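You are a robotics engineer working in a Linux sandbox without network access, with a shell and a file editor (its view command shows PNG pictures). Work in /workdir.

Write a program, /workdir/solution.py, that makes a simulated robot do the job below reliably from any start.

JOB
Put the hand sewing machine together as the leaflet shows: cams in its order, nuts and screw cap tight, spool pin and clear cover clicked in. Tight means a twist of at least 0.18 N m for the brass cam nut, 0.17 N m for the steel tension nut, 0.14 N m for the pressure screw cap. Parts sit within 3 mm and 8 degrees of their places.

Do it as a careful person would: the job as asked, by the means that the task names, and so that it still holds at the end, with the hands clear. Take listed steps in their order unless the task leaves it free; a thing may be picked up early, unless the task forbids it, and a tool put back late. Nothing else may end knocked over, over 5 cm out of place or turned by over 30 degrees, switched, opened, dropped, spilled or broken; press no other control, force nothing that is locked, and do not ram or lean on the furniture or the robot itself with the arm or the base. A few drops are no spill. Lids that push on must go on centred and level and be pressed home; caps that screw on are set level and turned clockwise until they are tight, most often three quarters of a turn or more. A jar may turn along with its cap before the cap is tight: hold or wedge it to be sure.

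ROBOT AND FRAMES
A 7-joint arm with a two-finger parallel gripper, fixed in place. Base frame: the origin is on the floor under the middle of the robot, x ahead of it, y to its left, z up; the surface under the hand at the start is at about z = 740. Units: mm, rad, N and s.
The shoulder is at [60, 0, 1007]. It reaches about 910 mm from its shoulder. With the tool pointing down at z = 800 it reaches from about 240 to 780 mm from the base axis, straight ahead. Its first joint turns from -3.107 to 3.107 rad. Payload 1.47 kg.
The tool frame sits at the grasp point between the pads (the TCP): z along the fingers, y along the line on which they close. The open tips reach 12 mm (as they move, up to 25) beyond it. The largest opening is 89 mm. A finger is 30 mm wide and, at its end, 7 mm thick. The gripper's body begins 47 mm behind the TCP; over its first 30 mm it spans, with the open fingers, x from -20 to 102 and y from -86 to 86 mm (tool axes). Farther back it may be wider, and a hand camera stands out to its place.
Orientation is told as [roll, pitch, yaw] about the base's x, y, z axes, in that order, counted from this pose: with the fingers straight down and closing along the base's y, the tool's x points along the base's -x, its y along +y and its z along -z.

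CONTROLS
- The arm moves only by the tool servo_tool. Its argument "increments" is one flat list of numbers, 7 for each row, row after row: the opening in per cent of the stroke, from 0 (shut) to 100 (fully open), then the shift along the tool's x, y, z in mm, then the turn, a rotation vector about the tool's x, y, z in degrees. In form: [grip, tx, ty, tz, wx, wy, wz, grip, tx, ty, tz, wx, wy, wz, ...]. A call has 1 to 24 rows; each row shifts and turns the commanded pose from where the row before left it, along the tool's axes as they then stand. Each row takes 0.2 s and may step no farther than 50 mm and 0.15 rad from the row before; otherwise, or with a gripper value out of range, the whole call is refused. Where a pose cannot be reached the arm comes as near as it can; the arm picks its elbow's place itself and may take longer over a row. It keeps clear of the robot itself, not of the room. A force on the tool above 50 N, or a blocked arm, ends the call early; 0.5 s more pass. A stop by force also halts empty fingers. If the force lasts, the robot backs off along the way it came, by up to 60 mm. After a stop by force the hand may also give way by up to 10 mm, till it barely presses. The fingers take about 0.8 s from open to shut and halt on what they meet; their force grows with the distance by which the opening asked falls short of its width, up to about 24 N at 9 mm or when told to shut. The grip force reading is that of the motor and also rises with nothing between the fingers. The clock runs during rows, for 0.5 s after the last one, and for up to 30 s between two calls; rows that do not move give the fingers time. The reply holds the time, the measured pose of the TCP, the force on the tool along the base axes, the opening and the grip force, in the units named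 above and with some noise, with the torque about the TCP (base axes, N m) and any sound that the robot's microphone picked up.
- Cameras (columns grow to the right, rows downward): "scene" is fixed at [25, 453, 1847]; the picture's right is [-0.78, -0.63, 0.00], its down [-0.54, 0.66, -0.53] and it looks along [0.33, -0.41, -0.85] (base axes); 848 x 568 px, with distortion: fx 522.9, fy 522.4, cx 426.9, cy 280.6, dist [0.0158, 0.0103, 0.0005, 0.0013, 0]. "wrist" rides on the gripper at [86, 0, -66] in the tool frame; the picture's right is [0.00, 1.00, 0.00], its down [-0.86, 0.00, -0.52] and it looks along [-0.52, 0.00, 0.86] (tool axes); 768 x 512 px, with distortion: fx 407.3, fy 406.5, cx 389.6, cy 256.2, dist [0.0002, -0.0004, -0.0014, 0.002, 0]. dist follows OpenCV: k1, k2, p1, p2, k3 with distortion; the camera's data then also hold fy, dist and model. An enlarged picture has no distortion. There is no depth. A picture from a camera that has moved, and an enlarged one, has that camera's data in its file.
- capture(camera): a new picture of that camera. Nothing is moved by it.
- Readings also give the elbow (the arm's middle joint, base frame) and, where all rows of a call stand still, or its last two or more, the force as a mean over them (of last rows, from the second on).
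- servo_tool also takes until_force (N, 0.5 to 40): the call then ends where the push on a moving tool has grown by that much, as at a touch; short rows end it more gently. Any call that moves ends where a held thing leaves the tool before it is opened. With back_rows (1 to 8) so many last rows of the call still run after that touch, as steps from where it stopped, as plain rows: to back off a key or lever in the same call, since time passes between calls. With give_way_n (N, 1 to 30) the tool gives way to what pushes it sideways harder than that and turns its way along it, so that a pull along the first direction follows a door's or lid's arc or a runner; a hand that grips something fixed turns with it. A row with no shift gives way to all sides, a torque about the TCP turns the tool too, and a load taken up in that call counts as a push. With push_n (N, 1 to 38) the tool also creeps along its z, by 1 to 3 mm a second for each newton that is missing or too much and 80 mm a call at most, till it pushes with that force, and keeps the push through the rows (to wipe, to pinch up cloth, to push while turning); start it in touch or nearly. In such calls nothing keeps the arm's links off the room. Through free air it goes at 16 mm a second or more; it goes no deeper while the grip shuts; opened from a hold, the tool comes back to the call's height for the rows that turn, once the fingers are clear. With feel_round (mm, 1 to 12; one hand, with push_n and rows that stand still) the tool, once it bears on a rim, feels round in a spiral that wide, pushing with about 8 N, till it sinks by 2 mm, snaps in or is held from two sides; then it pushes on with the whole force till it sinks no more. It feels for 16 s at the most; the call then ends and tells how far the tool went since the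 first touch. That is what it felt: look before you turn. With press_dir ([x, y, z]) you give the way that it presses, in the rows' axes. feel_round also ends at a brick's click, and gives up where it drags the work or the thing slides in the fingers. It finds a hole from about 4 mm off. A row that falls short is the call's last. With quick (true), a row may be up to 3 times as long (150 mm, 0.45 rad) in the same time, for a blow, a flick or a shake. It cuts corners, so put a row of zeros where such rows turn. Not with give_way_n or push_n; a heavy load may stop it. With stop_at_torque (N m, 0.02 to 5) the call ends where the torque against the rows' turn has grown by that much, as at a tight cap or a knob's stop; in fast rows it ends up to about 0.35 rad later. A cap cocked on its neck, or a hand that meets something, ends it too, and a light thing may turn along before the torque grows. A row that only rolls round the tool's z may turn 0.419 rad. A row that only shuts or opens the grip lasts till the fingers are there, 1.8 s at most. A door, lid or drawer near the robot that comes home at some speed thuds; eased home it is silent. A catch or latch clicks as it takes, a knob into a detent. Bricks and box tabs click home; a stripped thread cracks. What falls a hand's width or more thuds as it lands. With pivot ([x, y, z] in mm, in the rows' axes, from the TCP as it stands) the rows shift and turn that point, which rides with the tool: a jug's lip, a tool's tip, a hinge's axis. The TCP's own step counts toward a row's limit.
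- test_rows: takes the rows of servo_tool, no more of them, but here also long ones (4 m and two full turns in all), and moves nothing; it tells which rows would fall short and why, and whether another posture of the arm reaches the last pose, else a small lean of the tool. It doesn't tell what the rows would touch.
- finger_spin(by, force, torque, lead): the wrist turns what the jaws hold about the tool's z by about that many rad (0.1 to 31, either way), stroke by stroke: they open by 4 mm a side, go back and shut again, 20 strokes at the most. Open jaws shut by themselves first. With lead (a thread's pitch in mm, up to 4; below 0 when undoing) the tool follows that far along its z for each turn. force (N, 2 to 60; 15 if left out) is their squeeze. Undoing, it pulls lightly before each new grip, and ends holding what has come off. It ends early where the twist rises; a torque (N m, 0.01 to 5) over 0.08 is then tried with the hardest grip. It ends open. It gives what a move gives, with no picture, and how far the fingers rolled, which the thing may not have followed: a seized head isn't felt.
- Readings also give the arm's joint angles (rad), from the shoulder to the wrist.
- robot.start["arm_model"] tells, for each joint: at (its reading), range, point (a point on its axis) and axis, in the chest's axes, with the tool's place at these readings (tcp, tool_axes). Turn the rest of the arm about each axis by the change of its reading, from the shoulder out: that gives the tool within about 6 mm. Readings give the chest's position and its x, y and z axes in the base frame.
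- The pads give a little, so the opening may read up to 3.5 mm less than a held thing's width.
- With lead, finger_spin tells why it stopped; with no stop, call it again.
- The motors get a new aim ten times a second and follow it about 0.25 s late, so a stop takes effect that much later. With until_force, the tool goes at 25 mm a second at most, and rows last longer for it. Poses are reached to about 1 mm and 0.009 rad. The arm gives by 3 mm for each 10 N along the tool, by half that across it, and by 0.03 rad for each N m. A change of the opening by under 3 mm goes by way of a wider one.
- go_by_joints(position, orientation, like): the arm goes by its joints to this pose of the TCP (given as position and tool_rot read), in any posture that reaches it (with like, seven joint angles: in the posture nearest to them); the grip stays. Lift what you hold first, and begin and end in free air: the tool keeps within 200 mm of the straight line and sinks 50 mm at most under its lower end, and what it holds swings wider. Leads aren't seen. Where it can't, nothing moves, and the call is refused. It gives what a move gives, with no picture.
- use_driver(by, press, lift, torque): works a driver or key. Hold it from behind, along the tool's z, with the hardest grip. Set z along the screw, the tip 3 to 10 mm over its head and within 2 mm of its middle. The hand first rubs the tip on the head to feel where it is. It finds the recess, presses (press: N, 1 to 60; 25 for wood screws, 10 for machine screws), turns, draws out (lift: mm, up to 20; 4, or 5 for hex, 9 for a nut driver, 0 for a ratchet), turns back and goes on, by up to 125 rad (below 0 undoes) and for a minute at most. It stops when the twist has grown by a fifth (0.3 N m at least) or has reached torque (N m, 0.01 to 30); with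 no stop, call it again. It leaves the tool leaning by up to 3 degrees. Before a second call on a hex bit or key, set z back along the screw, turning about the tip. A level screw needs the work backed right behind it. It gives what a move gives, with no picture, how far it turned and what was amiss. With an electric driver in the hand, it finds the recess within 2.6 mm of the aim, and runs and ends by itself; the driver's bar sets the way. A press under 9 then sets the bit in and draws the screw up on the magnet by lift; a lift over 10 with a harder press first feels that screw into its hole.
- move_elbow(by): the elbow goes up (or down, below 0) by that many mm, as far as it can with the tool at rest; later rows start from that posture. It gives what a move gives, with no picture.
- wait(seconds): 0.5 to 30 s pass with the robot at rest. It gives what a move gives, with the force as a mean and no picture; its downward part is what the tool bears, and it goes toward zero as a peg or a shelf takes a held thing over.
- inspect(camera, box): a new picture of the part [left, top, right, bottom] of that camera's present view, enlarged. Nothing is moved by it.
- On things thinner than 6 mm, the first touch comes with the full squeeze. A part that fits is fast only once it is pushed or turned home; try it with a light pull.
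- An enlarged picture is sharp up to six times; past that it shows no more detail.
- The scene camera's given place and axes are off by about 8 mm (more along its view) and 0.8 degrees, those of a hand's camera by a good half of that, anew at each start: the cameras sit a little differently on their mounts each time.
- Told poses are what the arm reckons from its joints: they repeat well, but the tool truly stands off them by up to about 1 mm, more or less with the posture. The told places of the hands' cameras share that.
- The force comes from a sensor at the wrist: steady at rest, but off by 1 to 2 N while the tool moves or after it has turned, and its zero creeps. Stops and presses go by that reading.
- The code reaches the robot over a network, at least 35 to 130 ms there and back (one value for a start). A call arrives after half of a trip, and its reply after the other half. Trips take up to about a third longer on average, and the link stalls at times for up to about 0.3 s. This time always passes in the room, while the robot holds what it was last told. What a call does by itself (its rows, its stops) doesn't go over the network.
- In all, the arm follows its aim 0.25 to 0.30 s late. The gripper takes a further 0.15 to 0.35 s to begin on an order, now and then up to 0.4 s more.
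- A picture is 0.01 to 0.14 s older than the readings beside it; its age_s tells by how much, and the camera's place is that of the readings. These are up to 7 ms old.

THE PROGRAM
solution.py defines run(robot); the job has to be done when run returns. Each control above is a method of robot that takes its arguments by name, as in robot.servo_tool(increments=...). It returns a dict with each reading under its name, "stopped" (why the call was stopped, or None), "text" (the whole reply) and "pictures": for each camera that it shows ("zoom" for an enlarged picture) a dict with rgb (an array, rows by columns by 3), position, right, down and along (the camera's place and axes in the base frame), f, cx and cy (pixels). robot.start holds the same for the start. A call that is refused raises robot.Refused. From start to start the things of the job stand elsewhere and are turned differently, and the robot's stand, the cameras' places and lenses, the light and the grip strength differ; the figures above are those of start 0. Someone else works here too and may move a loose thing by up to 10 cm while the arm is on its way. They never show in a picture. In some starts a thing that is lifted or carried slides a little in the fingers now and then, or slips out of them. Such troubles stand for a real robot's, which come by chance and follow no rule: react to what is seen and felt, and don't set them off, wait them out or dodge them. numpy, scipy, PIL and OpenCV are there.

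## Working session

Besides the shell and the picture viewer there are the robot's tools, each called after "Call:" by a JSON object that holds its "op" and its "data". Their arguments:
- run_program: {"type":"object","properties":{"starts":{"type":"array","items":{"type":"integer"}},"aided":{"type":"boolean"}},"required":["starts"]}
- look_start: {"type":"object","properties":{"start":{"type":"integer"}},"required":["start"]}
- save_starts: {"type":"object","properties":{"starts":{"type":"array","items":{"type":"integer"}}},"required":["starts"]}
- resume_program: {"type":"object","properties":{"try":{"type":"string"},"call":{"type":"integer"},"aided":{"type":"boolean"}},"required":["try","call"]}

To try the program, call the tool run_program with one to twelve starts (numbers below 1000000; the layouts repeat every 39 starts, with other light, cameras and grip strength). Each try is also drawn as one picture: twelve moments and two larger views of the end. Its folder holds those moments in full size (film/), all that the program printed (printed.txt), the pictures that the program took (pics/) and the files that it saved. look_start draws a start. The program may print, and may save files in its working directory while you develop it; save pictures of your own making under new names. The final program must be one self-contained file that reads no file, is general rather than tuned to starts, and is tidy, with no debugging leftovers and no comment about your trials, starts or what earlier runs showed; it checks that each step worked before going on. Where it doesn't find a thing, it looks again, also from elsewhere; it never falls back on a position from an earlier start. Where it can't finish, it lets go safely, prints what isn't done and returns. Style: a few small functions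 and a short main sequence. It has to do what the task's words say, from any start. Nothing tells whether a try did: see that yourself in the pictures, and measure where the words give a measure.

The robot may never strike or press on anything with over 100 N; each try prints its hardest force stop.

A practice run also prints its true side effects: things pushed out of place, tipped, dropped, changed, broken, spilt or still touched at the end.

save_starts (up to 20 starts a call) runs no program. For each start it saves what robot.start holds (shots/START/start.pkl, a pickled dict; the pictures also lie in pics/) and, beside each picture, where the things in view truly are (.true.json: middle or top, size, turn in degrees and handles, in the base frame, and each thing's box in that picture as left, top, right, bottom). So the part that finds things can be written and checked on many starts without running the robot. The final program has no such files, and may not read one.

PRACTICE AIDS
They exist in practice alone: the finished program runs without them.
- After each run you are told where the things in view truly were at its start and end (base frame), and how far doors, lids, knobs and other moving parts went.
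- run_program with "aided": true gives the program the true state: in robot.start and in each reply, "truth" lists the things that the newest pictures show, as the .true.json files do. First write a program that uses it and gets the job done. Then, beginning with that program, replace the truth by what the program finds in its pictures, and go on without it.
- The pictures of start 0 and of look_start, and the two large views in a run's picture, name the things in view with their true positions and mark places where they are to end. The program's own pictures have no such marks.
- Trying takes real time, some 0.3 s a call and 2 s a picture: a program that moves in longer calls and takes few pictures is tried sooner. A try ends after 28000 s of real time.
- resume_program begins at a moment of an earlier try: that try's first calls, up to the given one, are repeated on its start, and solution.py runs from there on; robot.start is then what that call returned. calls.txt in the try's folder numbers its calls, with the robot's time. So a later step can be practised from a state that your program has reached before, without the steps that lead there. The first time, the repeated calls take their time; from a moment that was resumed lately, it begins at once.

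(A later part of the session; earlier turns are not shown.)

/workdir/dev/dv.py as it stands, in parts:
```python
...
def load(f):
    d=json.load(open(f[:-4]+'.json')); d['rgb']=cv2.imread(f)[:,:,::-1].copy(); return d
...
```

View /workdir/runs/044_start1012/film.png

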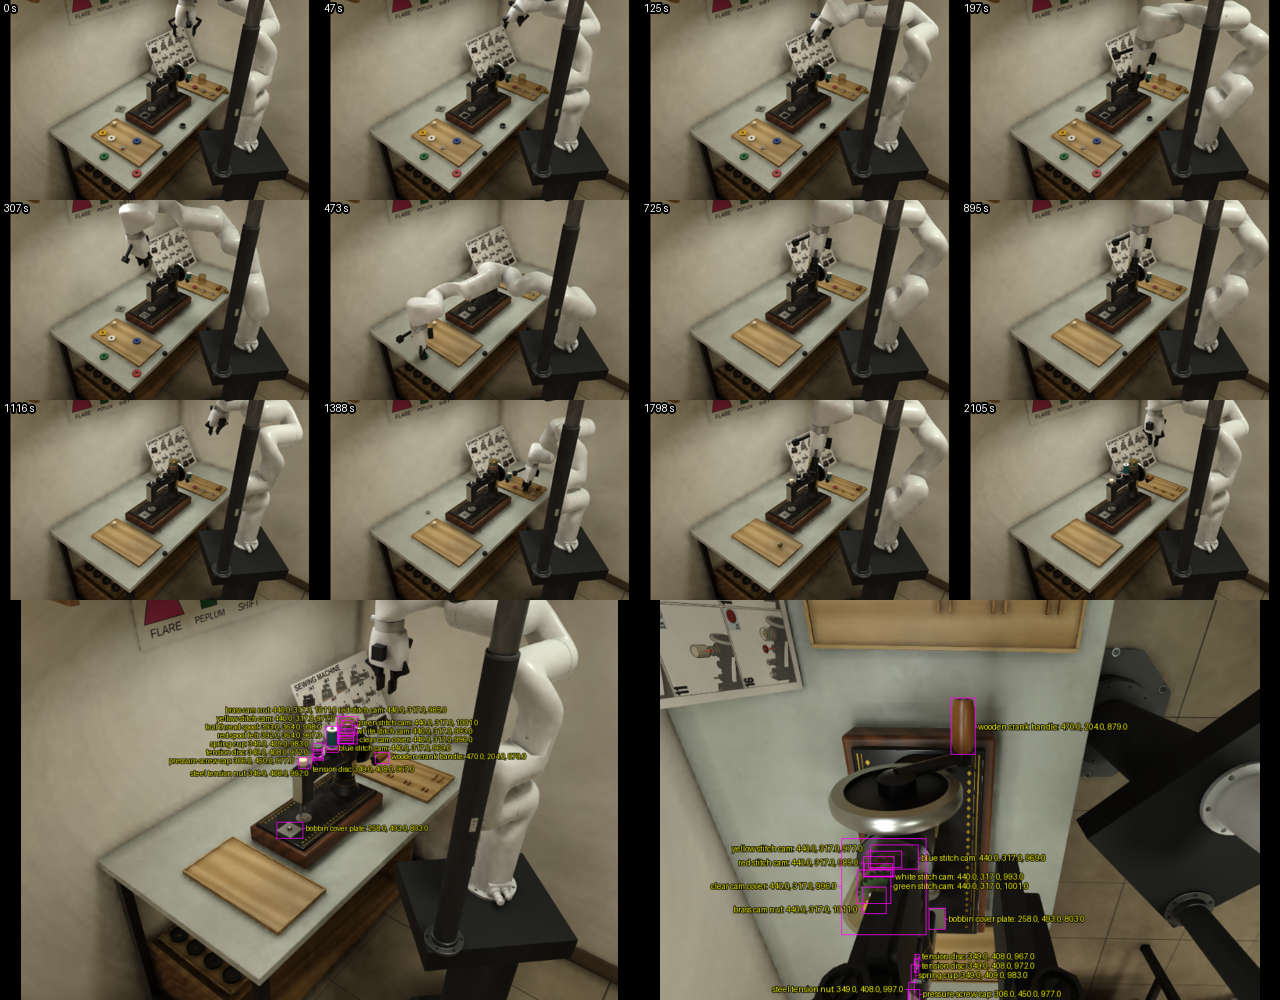

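Call:
{"op": "run_program", "data": {"starts": [1013,1014]}}

```text
start 1013: the program ran to its end; ended at 1022 s after 609 calls; force stops 0; side effects: none; picture: runs/045_start1013/film.png
truly, at the start (base frame, mm): bobbin case middle [287.0, 120.0, 747.0], turned -40.0 degrees; orange bobbin middle [333.0, 330.0, 755.0], turned 122.0 degrees; bobbin cover plate middle [540.0, 244.0, 758.0], turned -88.0 degrees; blue stitch cam middle [274.0, 410.0, 744.0], turned 90.0 degrees; yellow stitch cam middle [344.0, 271.0, 753.0], turned -78.0 degrees; red stitch cam middle [447.0, 408.0, 744.0], turned 17.0 degrees; white stitch cam middle [537.0, 328.0, 753.0], turned -88.0 degrees; green stitch cam middle [421.0, 257.0, 753.0], turned 143.0 degrees; tension disc middle [327.0, -348.0, 758.0], turned -90.0 degrees; tension disc middle [391.0, -348.0, 758.0], turned -90.0 degrees; spring cup middle [271.0, 346.0, 748.0], turned 139.0 degrees; red spool felt middle [455.0, -348.0, 758.0], turned -90.0 degrees; teal thread spool middle [534.0, -527.0, 768.0], turned -35.0 degrees; wooden crank handle middle [327.0, -432.0, 761.0], turned 90.0 degrees; brass cam nut middle [526.0, -364.0, 755.0], turned -19.0 degrees; clear cam cover middle [455.0, -432.0, 779.0], turned -90.0 degrees
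truly, at the end (base frame, mm): bobbin cover plate middle [481.0, 116.0, 803.0], turned -90.0 degrees; blue stitch cam middle [485.0, -137.0, 969.0], turned 0.0 degrees; yellow stitch cam middle [485.0, -137.0, 977.0], turned -89.0 degrees; red stitch cam middle [485.0, -137.0, 985.0], turned -90.0 degrees; white stitch cam middle [485.0, -137.0, 993.0], turned 180.0 degrees; green stitch cam middle [485.0, -137.0, 1001.0], turned 90.0 degrees; tension disc middle [485.0, -8.0, 967.0], turned -36.0 degrees; tension disc middle [485.0, -8.0, 972.0], turned -36.0 degrees; spring cup middle [485.0, -8.0, 983.0], turned 65.0 degrees; red spool felt middle [485.0, -70.0, 967.0], turned -99.0 degrees; teal thread spool middle [485.0, -70.0, 998.0], turned 4.0 degrees; wooden crank handle middle [427.0, -238.0, 879.0], turned 180.0 degrees; brass cam nut middle [485.0, -137.0, 1011.0], turned -33.0 degrees; clear cam cover middle [485.0, -137.0, 996.0], turned -60.0 degrees; steel tension nut middle [485.0, -8.0, 997.0], turned 88.0 degrees; pressure screw cap middle [485.0, 52.0, 977.0], turned -49.0 degrees
brass cam nut: 0.33 N m
screw cap: 0.33 N m
steel tension nut: 0.32 N m
the machine is put together

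start 1014: the program ran to its end; ended at 969 s after 621 calls; force stops 0; side effects: none; picture: runs/045_start1014/film.png
truly, at the start (base frame, mm): bobbin case middle [272.0, 218.0, 747.0], turned 106.0 degrees; orange bobbin middle [288.0, 344.0, 746.0], turned 146.0 degrees; bobbin cover plate middle [519.0, 198.0, 758.0], turned -90.0 degrees; blue stitch cam middle [455.0, 282.0, 753.0], turned -90.0 degrees; yellow stitch cam middle [401.0, 386.0, 744.0], turned 176.0 degrees; red stitch cam middle [274.0, 57.0, 744.0], turned 40.0 degrees; white stitch cam middle [668.0, 129.0, 744.0], turned -24.0 degrees; green stitch cam middle [391.0, 282.0, 753.0], turned -90.0 degrees; tension disc middle [327.0, -398.0, 758.0], turned -90.0 degrees; tension disc middle [391.0, -398.0, 758.0], turned -90.0 degrees; spring cup middle [401.0, 228.0, 757.0], turned -7.0 degrees; red spool felt middle [455.0, -398.0, 758.0], turned -90.0 degrees; teal thread spool middle [273.0, -446.0, 768.0], turned 131.0 degrees; wooden crank handle middle [327.0, -482.0, 761.0], turned 91.0 degrees; brass cam nut middle [624.0, -260.0, 747.0], turned 11.0 degrees; clear cam cover middle [455.0, -482.0, 779.0], turned -90.0 degrees
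truly, at the end (base frame, mm): bobbin cover plate middle [481.0, 66.0, 803.0], turned -90.0 degrees; blue stitch cam middle [485.0, -187.0, 969.0], turned 180.0 degrees; yellow stitch cam middle [485.0, -187.0, 977.0], turned 89.0 degrees; red stitch cam middle [485.0, -187.0, 985.0], turned 0.0 degrees; white stitch cam middle [485.0, -187.0, 993.0], turned -90.0 degrees; green stitch cam middle [485.0, -187.0, 1001.0], turned 179.0 degrees; tension disc middle [485.0, -58.0, 972.0], turned -47.0 degrees; spring cup middle [485.0, -58.0, 983.0], turned -46.0 degrees; red spool felt middle [484.0, -120.0, 967.0], turned -88.0 degrees; teal thread spool middle [485.0, -120.0, 998.0], turned 171.0 degrees; wooden crank handle middle [427.0, -288.0, 879.0], turned 180.0 degrees; brass cam nut middle [485.0, -187.0, 1011.0], turned -34.0 degrees; clear cam cover middle [485.0, -187.0, 996.0], turned -60.0 degrees; steel tension nut middle [485.0, -58.0, 997.0], turned 15.0 degrees; pressure screw cap middle [485.0, 2.0, 977.0], turned 149.0 degrees; hand sewing machine middle [485.0, -100.0, 878.0], turned -90.0 degrees
brass cam nut: 0.31 N m
screw cap: 0.42 N m
steel tension nut: 0.32 N m
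the machine is put together
```

```bash
cd /workdir; for d in runs/043_* runs/044_* runs/045_*; do cmp -s solution.py $d/solution.py && s=same || s=DIFFERENT; echo $d $s $(ls $d/pics/*.png | wc -l) pics; done; ls runs/044_start1012/pics | head -8; cat runs/044_start1012/pics/$(ls runs/044_start1012/pics | grep zoom.json | tail -1); echo; grep -n "#" solution.py | grep -v "^.*# ----" | cut -c1-170 | head -60; grep -n "print(" solution.py | cut -c1-170; sed -n 1,30p solution.py
```

```text
runs/043_start1005 same 112 pics
runs/043_start1006 same 116 pics
runs/043_start1007 same 94 pics
runs/043_start1008 same 91 pics
runs/044_start1009 same 107 pics
runs/044_start1010 same 113 pics
runs/044_start1011 same 107 pics
runs/044_start1012 same 280 pics
runs/045_start1013 same 91 pics
runs/045_start1014 same 92 pics
000_scene.json
000_scene.png
000_wrist.json
000_wrist.png
006_wrist.json
006_wrist.png
010_wrist.json
010_wrist.png
{"position": [270.5, 485.2, 1231.3], "right": [0.8739, -0.4861, -0.0002], "down": [-0.4696, -0.8443, 0.2583], "along": [-0.1257, -0.2255, -0.9661], "f": 1795.3, "cx": -386.7, "cy": 467.9, "age_s": 0.028}
13:TABLE = 740.0                       # height of the table top; the calibration refines it
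14:TRAVEL = 1120.0                     # at this height the hand and its load pass over everything
17:SHORTEST, LONGEST = 150.0, 640.0    # the wrist joint works between these distances from the shoulder
18:LENS = np.array([86.0, 0.0, -66.0])  # the wrist camera's place in the tool frame
20:DOWNWARD = np.diag([-1.0, 1.0, -1.0])  # the tool's axes at zero roll, pitch and yaw
21:GIVE = 0.3                          # mm that the arm yields to each newton
24:HAND = [list(product((-16, 16), (43 * side, wide * side), span)) for side in (-1, 1)  # corners of the open hand's parts
159:# An outline is an array of edge elements, each a pair of near points.
420:# Its frame: origin on the table under the middle of the bed, x towards the hand wheel, y to the back.
424:MARKS = grid((np.arange(24) - 11.5) * PITCH, [-66.03, 66.03], BED).reshape(-1, 3)  # the gold diamonds on the bed
453:    for yaw, scale in product(np.radians(np.arange(0, 180)), (0.96, 0.98, 1.0, 1.02, 1.04)):  # the camera may sit nearer
518:BENCH = (-488, 620, -229, 330)      # the table top in the machine's frame
519:TRAY = (90.0, 164.0)                # half a tray's width and length
526:MACHINE = BASE + BODY + WHEEL       # boxes: from and to along x, from and to along y, and height
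562:FAINT = 0.06                        # the squared slope at which an edge counts half
563:LIKELY, FAIR, CLEAR, SURE = 0.33, 0.42, 0.55, 0.65  # shares of a part's edges that a picture must bear out
766:# Where lengthwise edges show on the shiny pin, and where they must not: the distances along and across it, and a weight.
814:OVERHEAD = [(0, 0, -0.65), (80, -1.2, -0.55), (-100, 1.2, -0.55)]  # views of the machine: x, turn and lean
816:              (420, -40, -0.4), (420, 110, -0.55)]                 # views of the table: x, y and lean
817:SHEET = (0, 425, 0, 303, 4)         # the leaflet, from its lower left corner
818:ICONS = [(405, 265), (78, 197), (159, 197), (241, 197), (323, 198)]  # where its five cam steps show their parts
826:        self.guesses = []           # frames where it may be, the likeliest first
827:        self.shunned = []           # headings of the hand that did not work
1057:Grasp = namedtuple('Grasp', 'start hold goal')  # the part's frame where it lies, within the tool's, and where it is to go
1058:GAP = 7.0                           # the fingers open this much wider than a part
1059:WRIST = 2.6                         # the hand turns this far either way
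1060:LEAN = 1.05                         # and leans this far
1062:HOP = 6.0                           # a part that is set down may be let go this high, should the fingertips land first
1064:                  (250, 60, 48)])   # spheres that cover the forearm: how far behind the wrist joint, how far right, radius
1101:    foot = kind.foot(frame)         # the fingertips may come closer to what the part rests on
1206:               if other.frame and other.kind.height > 20 for block in other.kind.bulk(other.frame)]  # it may have been moved
1232:    if kind is PIN and not grasp.start.upright:  # a single picture would add nothing to its fit
1350:# A seat has the frame that its part is to have, and these lengths along that frame's axis: `mouth`, where the part's
1351:# foot meets the post or hole, and `slack`, how far short of its place the part may be let go.
1354:ATTEMPTS = 9                        # at each step
1355:WEDGED = 0.2                        # the slope from which a part sticks in its hole
1356:TIGHT, AMPLE = 0.19, 0.31           # N m: more than any nut needs, and about the most that the fingers give
1446:    if kind is CASE and support < CLEAR:    # it may be wedged aslant, with much of it hidden
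1494:    if kind is PIN and not part.fast:   # it would topple
1415:                    print(f'{kind.name}: {torque:.2f} N m')
1532:            print(f'trying again: {trouble}')
1544:        print('not fitted: ' + ', '.join(seat.kind.name for seat in steps) if steps else 'the machine is put together')
1546:        print(f'the machine is not put together: {trouble}')
"""Puts the hand sewing machine together as its leaflet shows, guided by the wrist camera and by touch."""
from collections import namedtuple
from copy import copy
from functools import cached_property
from itertools import chain, combinations, pairwise, product

import cv2
import numpy as np
from scipy.optimize import least_squares, linear_sum_assignment
from scipy.signal import fftconvolve
from scipy.spatial.transform import Rotation

TABLE = 740.0                       # height of the table top; the calibration refines it
TRAVEL = 1120.0                     # at this height the hand and its load pass over everything
SHOULDER = np.array([60.0, 0.0, 1007.0])
UPPER_ARM, FOREARM = 297.7, 351.2
SHORTEST, LONGEST = 150.0, 640.0    # the wrist joint works between these distances from the shoulder
LENS = np.array([86.0, 0.0, -66.0])  # the wrist camera's place in the tool frame
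UP = np.array([0.0, 0.0, 1.0])
DOWNWARD = np.diag([-1.0, 1.0, -1.0])  # the tool's axes at zero roll, pitch and yaw
GIVE = 0.3                          # mm that the arm yields to each newton
STROKE = 88.8
QUARTER = np.pi / 2
HAND = [list(product((-16, 16), (43 * side, wide * side), span)) for side in (-1, 1)  # corners of the open hand's parts
        for wide, span in ((54, (-10, 13)), (68, (-35, -8)))] + [list(product((-25, 22), (-60, 60), (-50, -47)))]


class Failed(Exception):
    """A step did not work."""
```

```bash
cd /workdir; cat > dev/sheet_final.py <<'EOF'
import json, glob, numpy as np, cv2
# plate xy, tension xy, pin xy from the end truth
T={'043_start1005':((531,167),(535,42),(535,-20)),'043_start1006':((431,166),(435,42),(435,-20)),'043_start1007':((531,216),(535,92),(535,30)),
'043_start1008':((431,166),(435,42),(435,-20)),'044_start1009':((431,166),(435,42),(435,-20)),'044_start1010':((481,166),(485,42),(485,-20)),
'044_start1011':((431,266),(435,142),(435,80)),'044_start1012':((258,493),(349,408),(392,364)),'045_start1013':((481,116),(485,-8),(485,-70)),'045_start1014':((481,66),(485,-58),(485,-120))}
def near(d,p,tol):
    out=[]
    for f in sorted(glob.glob(f'runs/{d}/pics/*_zoom.json'),key=lambda s:int(s.split('/')[-1].split('_')[0])):
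        c=json.load(open(f)); v=np.array(p)-c['position']; z=v@c['along']
        if not 0<z<330: continue
        im=cv2.imread(f[:-4]+'png'); h,w=im.shape[:2]
        u=np.array([c['f']*(v@c['right'])/z+c['cx']-w/2,c['f']*(v@c['down'])/z+c['cy']-h/2])*z/c['f']
        if np.hypot(*u)<tol: out.append((f.split('/')[-1].split('_')[0],im))
    return out
def tile(d,item):
    if item is None: return np.zeros((170,200,3),np.uint8)
    n,im=item; h,w=im.shape[:2]; k=int(h*200/170); im=cv2.resize(im[:,(w-k)//2:(w+k)//2],(200,170),interpolation=cv2.INTER_AREA)
    im=(255*(im/255.)**0.75).astype(np.uint8)
    for c,t in(((0,0,0),3),((0,255,255),1)): cv2.putText(im,d[-4:]+' #'+n,(2,13),0,0.45,c,t,cv2.LINE_AA)
    return im
rows=[]
for d,(w,t,p) in T.items():
    a=near(d,(*w,790),16); b=near(d,(*t,970),6); c=near(d,(*p,993),8)
    print(d,[n for n,_ in a],[n for n,_ in b],[n for n,_ in c])
    pick=lambda l,i: l[i] if len(l)>=abs(i)+(i>=0) else None
    rows.append(np.hstack([tile(d,x) for x in (pick(a,-2),pick(a,-1),pick(b,-1),pick(c,-2))]))
cv2.imwrite('dev/final_sheet.png',np.hstack([np.vstack(rows[:5]),np.vstack(rows[5:])]))
EOF
timeout 200 python3 dev/sheet_final.py
```

```text
043_start1005 ['234', '246', '253', '270'] ['524'] ['733']
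043_start1006 ['179', '198', '216'] ['512', '530'] ['731', '764']
043_start1007 ['146', '169', '189'] ['429', '444', '460'] ['636', '671']
043_start1008 ['152', '171', '189'] ['423', '441'] ['630', '664']
044_start1009 ['152', '173', '191'] ['474', '491'] ['669', '704']
044_start1010 ['177', '195', '216'] ['459', '476'] ['722', '756']
044_start1011 ['150', '169', '188'] ['407', '425'] ['686', '720']
044_start1012 ['239', '258', '279'] ['1057'] ['1409', '1425', '1440']
045_start1013 ['151', '169', '188'] ['411', '429'] ['611', '645']
045_start1014 ['152', '172', '190'] [] ['623', '657']
```

View /workdir/dev/final_sheet.png

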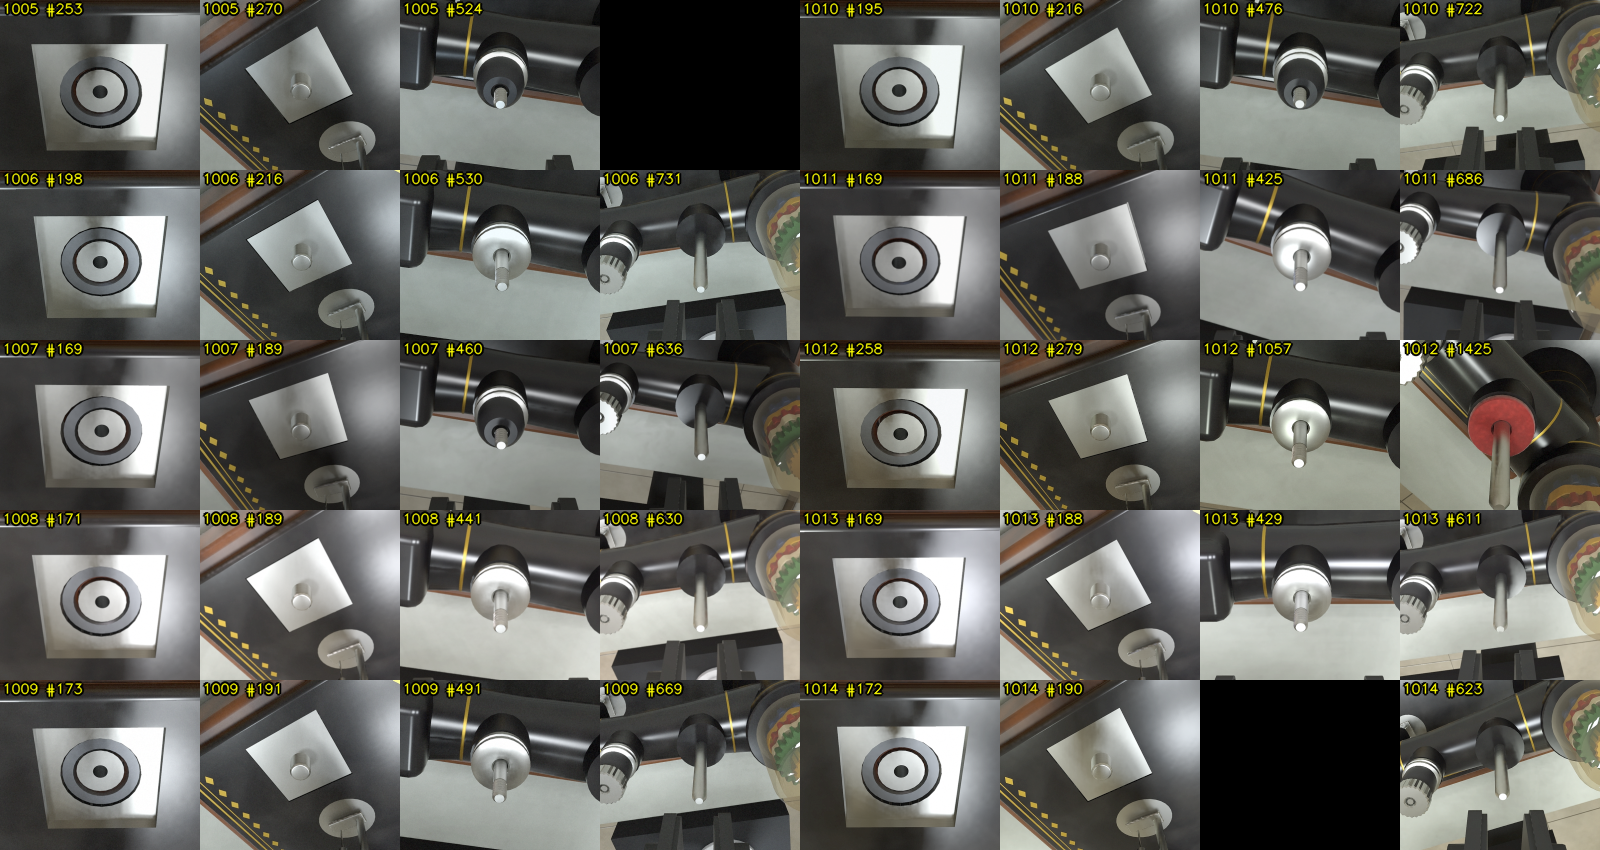

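```bash
cd /workdir; cat > dev/sheet_final2.py <<'EOF'
exec(open('dev/sheet_final.py').read().split('rows=[]')[0])
def load(d,lo,hi):
    fs=sorted(glob.glob(f'runs/{d}/pics/*_zoom.png'),key=lambda s:int(s.split('/')[-1].split('_')[0]))
    return [(f.split('/')[-1].split('_')[0],cv2.imread(f)) for f in fs if lo<=int(f.split('/')[-1].split('_')[0])<=hi]
d='044_start1012'
a=near(d,(349,408,985),30)
print([n for n,_ in a])
tiles=[tile(d,x) for x in a if int(x[0])<1100]
tiles+=[tile('043_start1005',x) for x in near('043_start1005',(535,-20,993),25)]
tiles+=[tile('045_start1014',x) for x in near('045_start1014',(485,-58,970),14)]
tiles+=[tile(d,None)]*(-len(tiles)%8)
cv2.imwrite('dev/final_sheet2.png',np.vstack([np.hstack(tiles[i:i+8]) for i in range(0,len(tiles),8)]))
b=load(d,520,1060); print(len(b))
tiles=[cv2.resize(tile(d,x),(133,113)) for x in b][:132]; tiles+=[np.zeros((113,133,3),np.uint8)]*(-len(tiles)%12)
cv2.imwrite('dev/final_sheet3.png',np.vstack([np.hstack(tiles[i:i+12]) for i in range(0,len(tiles),12)]))
EOF
timeout 200 python3 dev/sheet_final2.py
```

```text
['502', '511', '636', '757', '878', '984', '1057', '1074', '1091', '1160', '1237', '1390']
83
```

View /workdir/dev/final_sheet2.png

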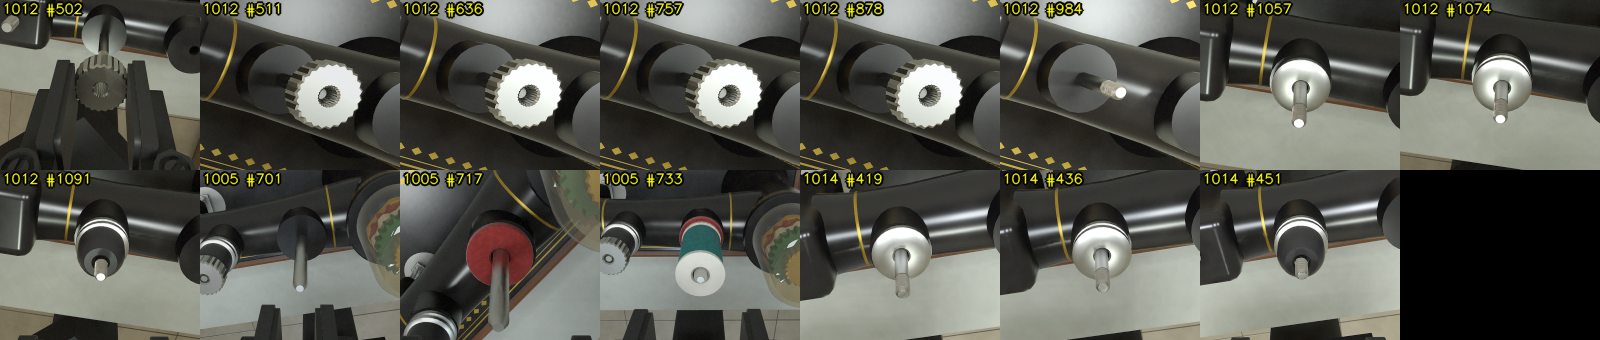

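View /workdir/dev/final_sheet3.png

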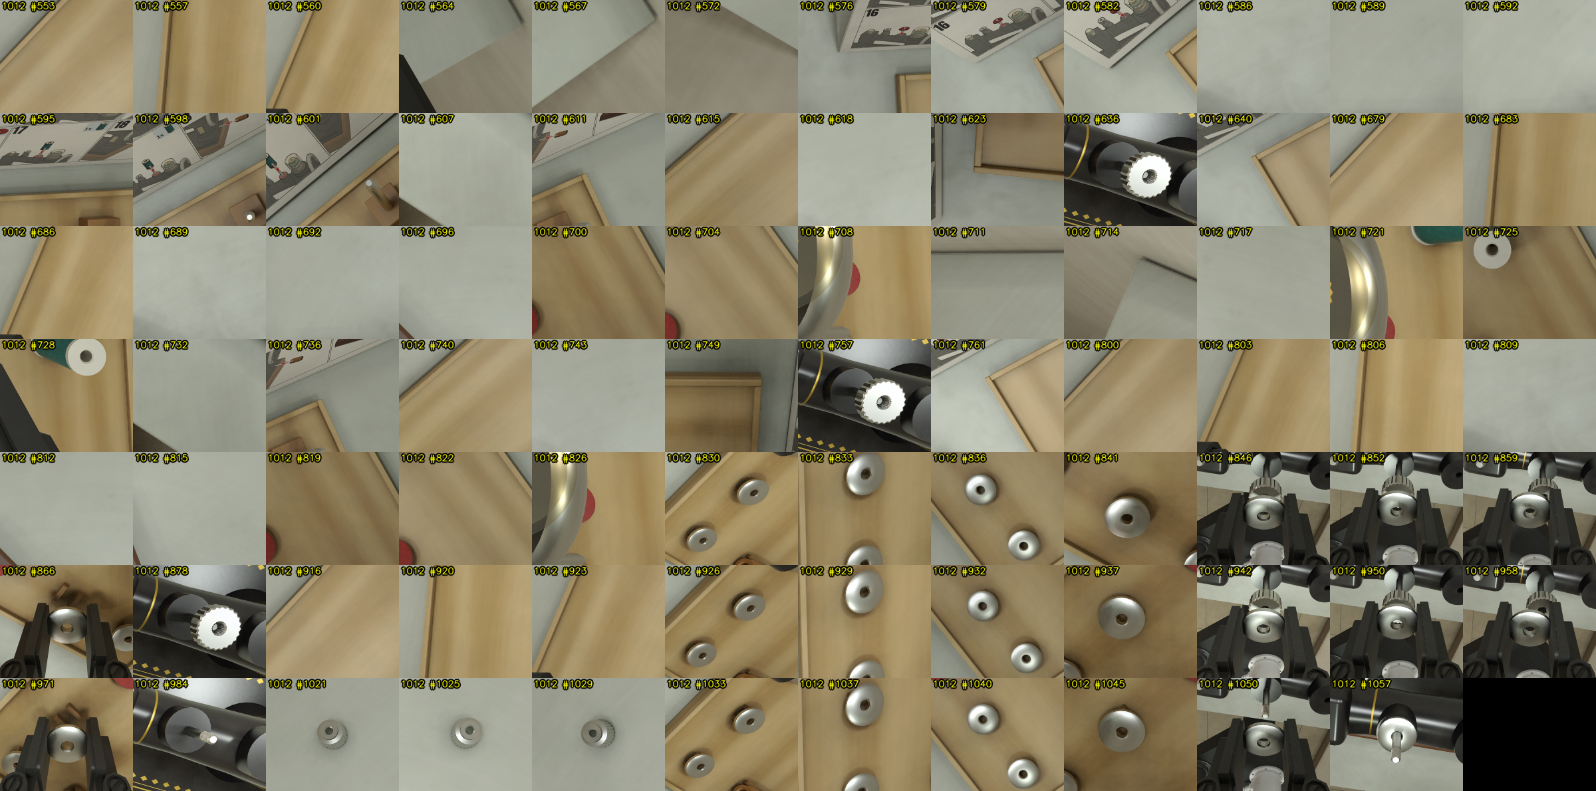

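```bash
cd /workdir; cat > dev/sheet_final3.py <<'EOF'
exec(open('dev/sheet_final2.py').read().split("d='044_start1012'")[0])
d='044_start1012'
b=load(d,40,235)+load(d,470,515)+load(d,1090,1260)
tiles=[cv2.resize(tile(d,x),(160,136)) for x in b][:80]; tiles+=[np.zeros((136,160,3),np.uint8)]*(-len(tiles)%10)
cv2.imwrite('dev/final_sheet4.png',np.vstack([np.hstack(tiles[i:i+10]) for i in range(0,len(tiles),10)]))
EOF
timeout 100 python3 dev/sheet_final3.py; grep -n "def take_stock" -A38 src/e_bench.py
```

```text
114:    def take_stock(self):
115-        """Make sure of each part's place, and note the stands."""
116-        for part in sorted(self.loose, key=lambda part: azimuth(part.guesses[0].origin)):
117-            part.frame = best_of(self.examine(part.kind, frame) for frame in part.guesses)
118-            if part.frame and part.kind.perch:
119-                height, radius = (15, 19) if part.kind is PIN else (part.kind.perch, 10)
120-                self.fixed.append(Block(Frame(self.on_floor(part.frame.origin), np.eye(3)), 0, 0, height, radius))
121-
122-    def peer(self, point, size):
123-        """An enlarged, slanting picture of a place, from high up and well clear of the walls."""
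124-        x, y, z = self.machine.into(point)
125-        x += np.copysign(0.45, x) * (490 - z) * (1 if abs(x) < 360 else -1)
126-        eye = self.machine.out(np.clip(x, -500, 500), min(y, 190), 490)
127-        heading = (azimuth(point) + azimuth(eye)) / 2
128-        for _ in range(3):
129-            lean = np.clip(-0.4 - np.arctan2((point - eye) @ turn(heading)[:, 0], (eye - point)[2]), -0.9, 0.1)
130-            eye = within_reach(eye - attitude(heading, lean) @ LENS, heading, lean) + attitude(heading, lean) @ LENS
131-        self.arm.opening = STROKE
132-        self.arm.rise()
133-        self.arm.place_eye(eye, heading, lean)
134-        return self.arm.look_at(point, size)
135-
136-    def examine(self, kind, frame):
137-        """Look whether a part lies near a frame; returns the best fit and its support."""
138-        middle = kind.middle(frame)
139-        taken = any(part.frame and np.linalg.norm((part.kind.middle(part.frame) - middle)[:2]) < 12 for part in self.loose)
140-        if taken or kind is PIN and not frame.upright:
141-            return None, 0.0
142-        spread = (12, 12, 0, 0, 0, kind.period / 2 if frame.upright else 0.3)
143-        frame, support = self.refit(kind, self.peer(middle, 20 + kind.size), frame, spread)
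144-        return frame, support * (support > FAIR)
145-
146-    def refit(self, kind, view, frame, spread):
147-        """The fit of a part that lies about, and its support. Its slope is fitted too if it may lie aslant."""
148-        aslant = spread[3] > 0 or abs(wrap(frame.slope, QUARTER)) > 0.01
149-        pivot = Frame(kind.middle(frame), np.eye(3))
150-        frame, support = self.vet(kind, view, *locate(kind, view, frame, pivot, spread, 0.6 * aslant))
151-        return self.settle(kind, view, frame) if aslant else frame, support
152-
```

View /workdir/dev/final_sheet4.png

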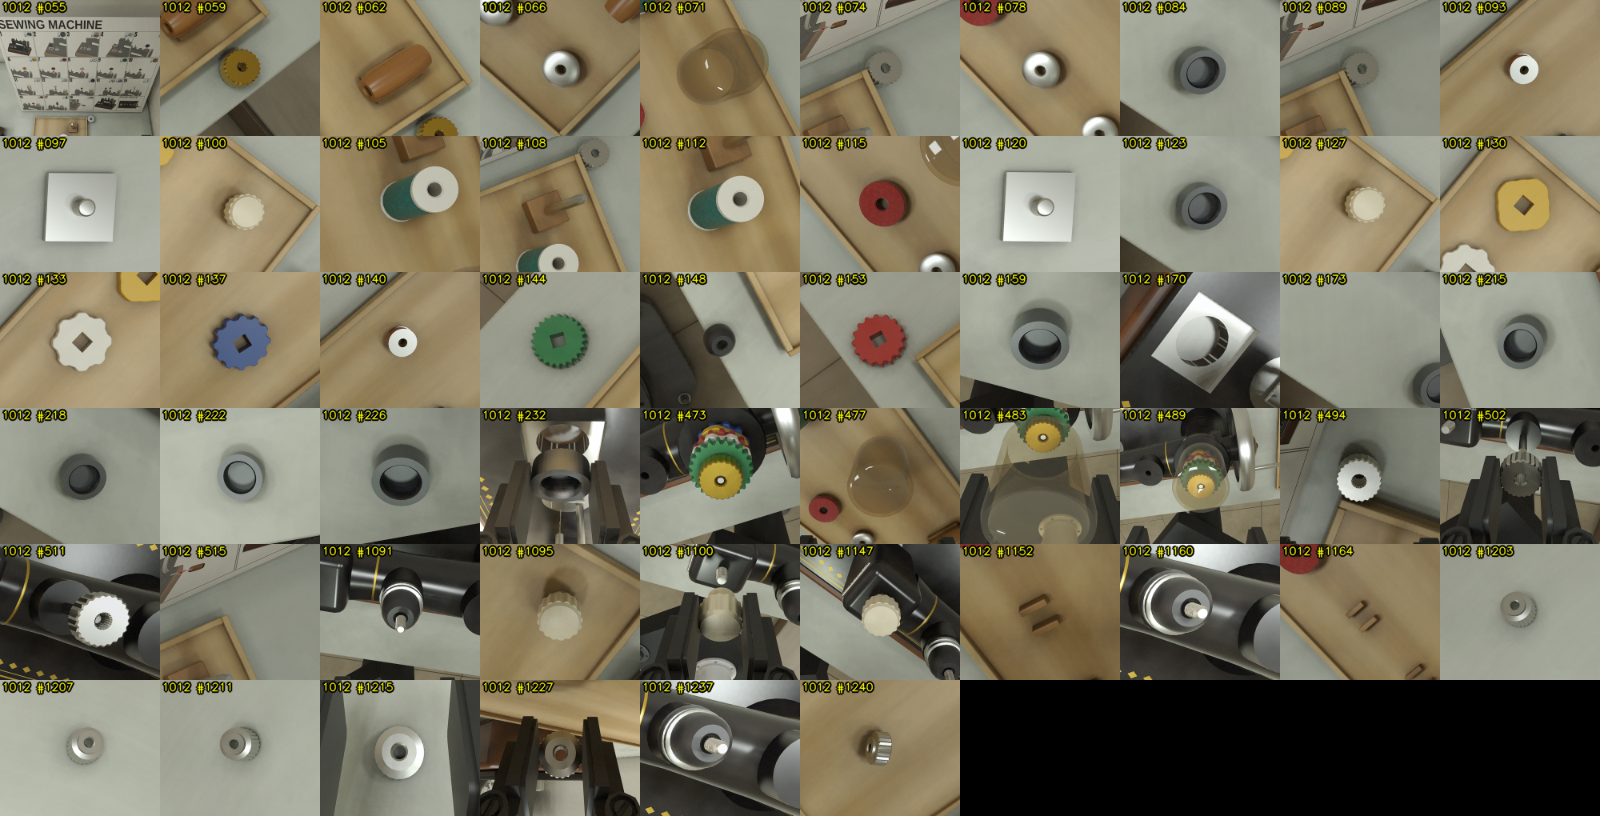

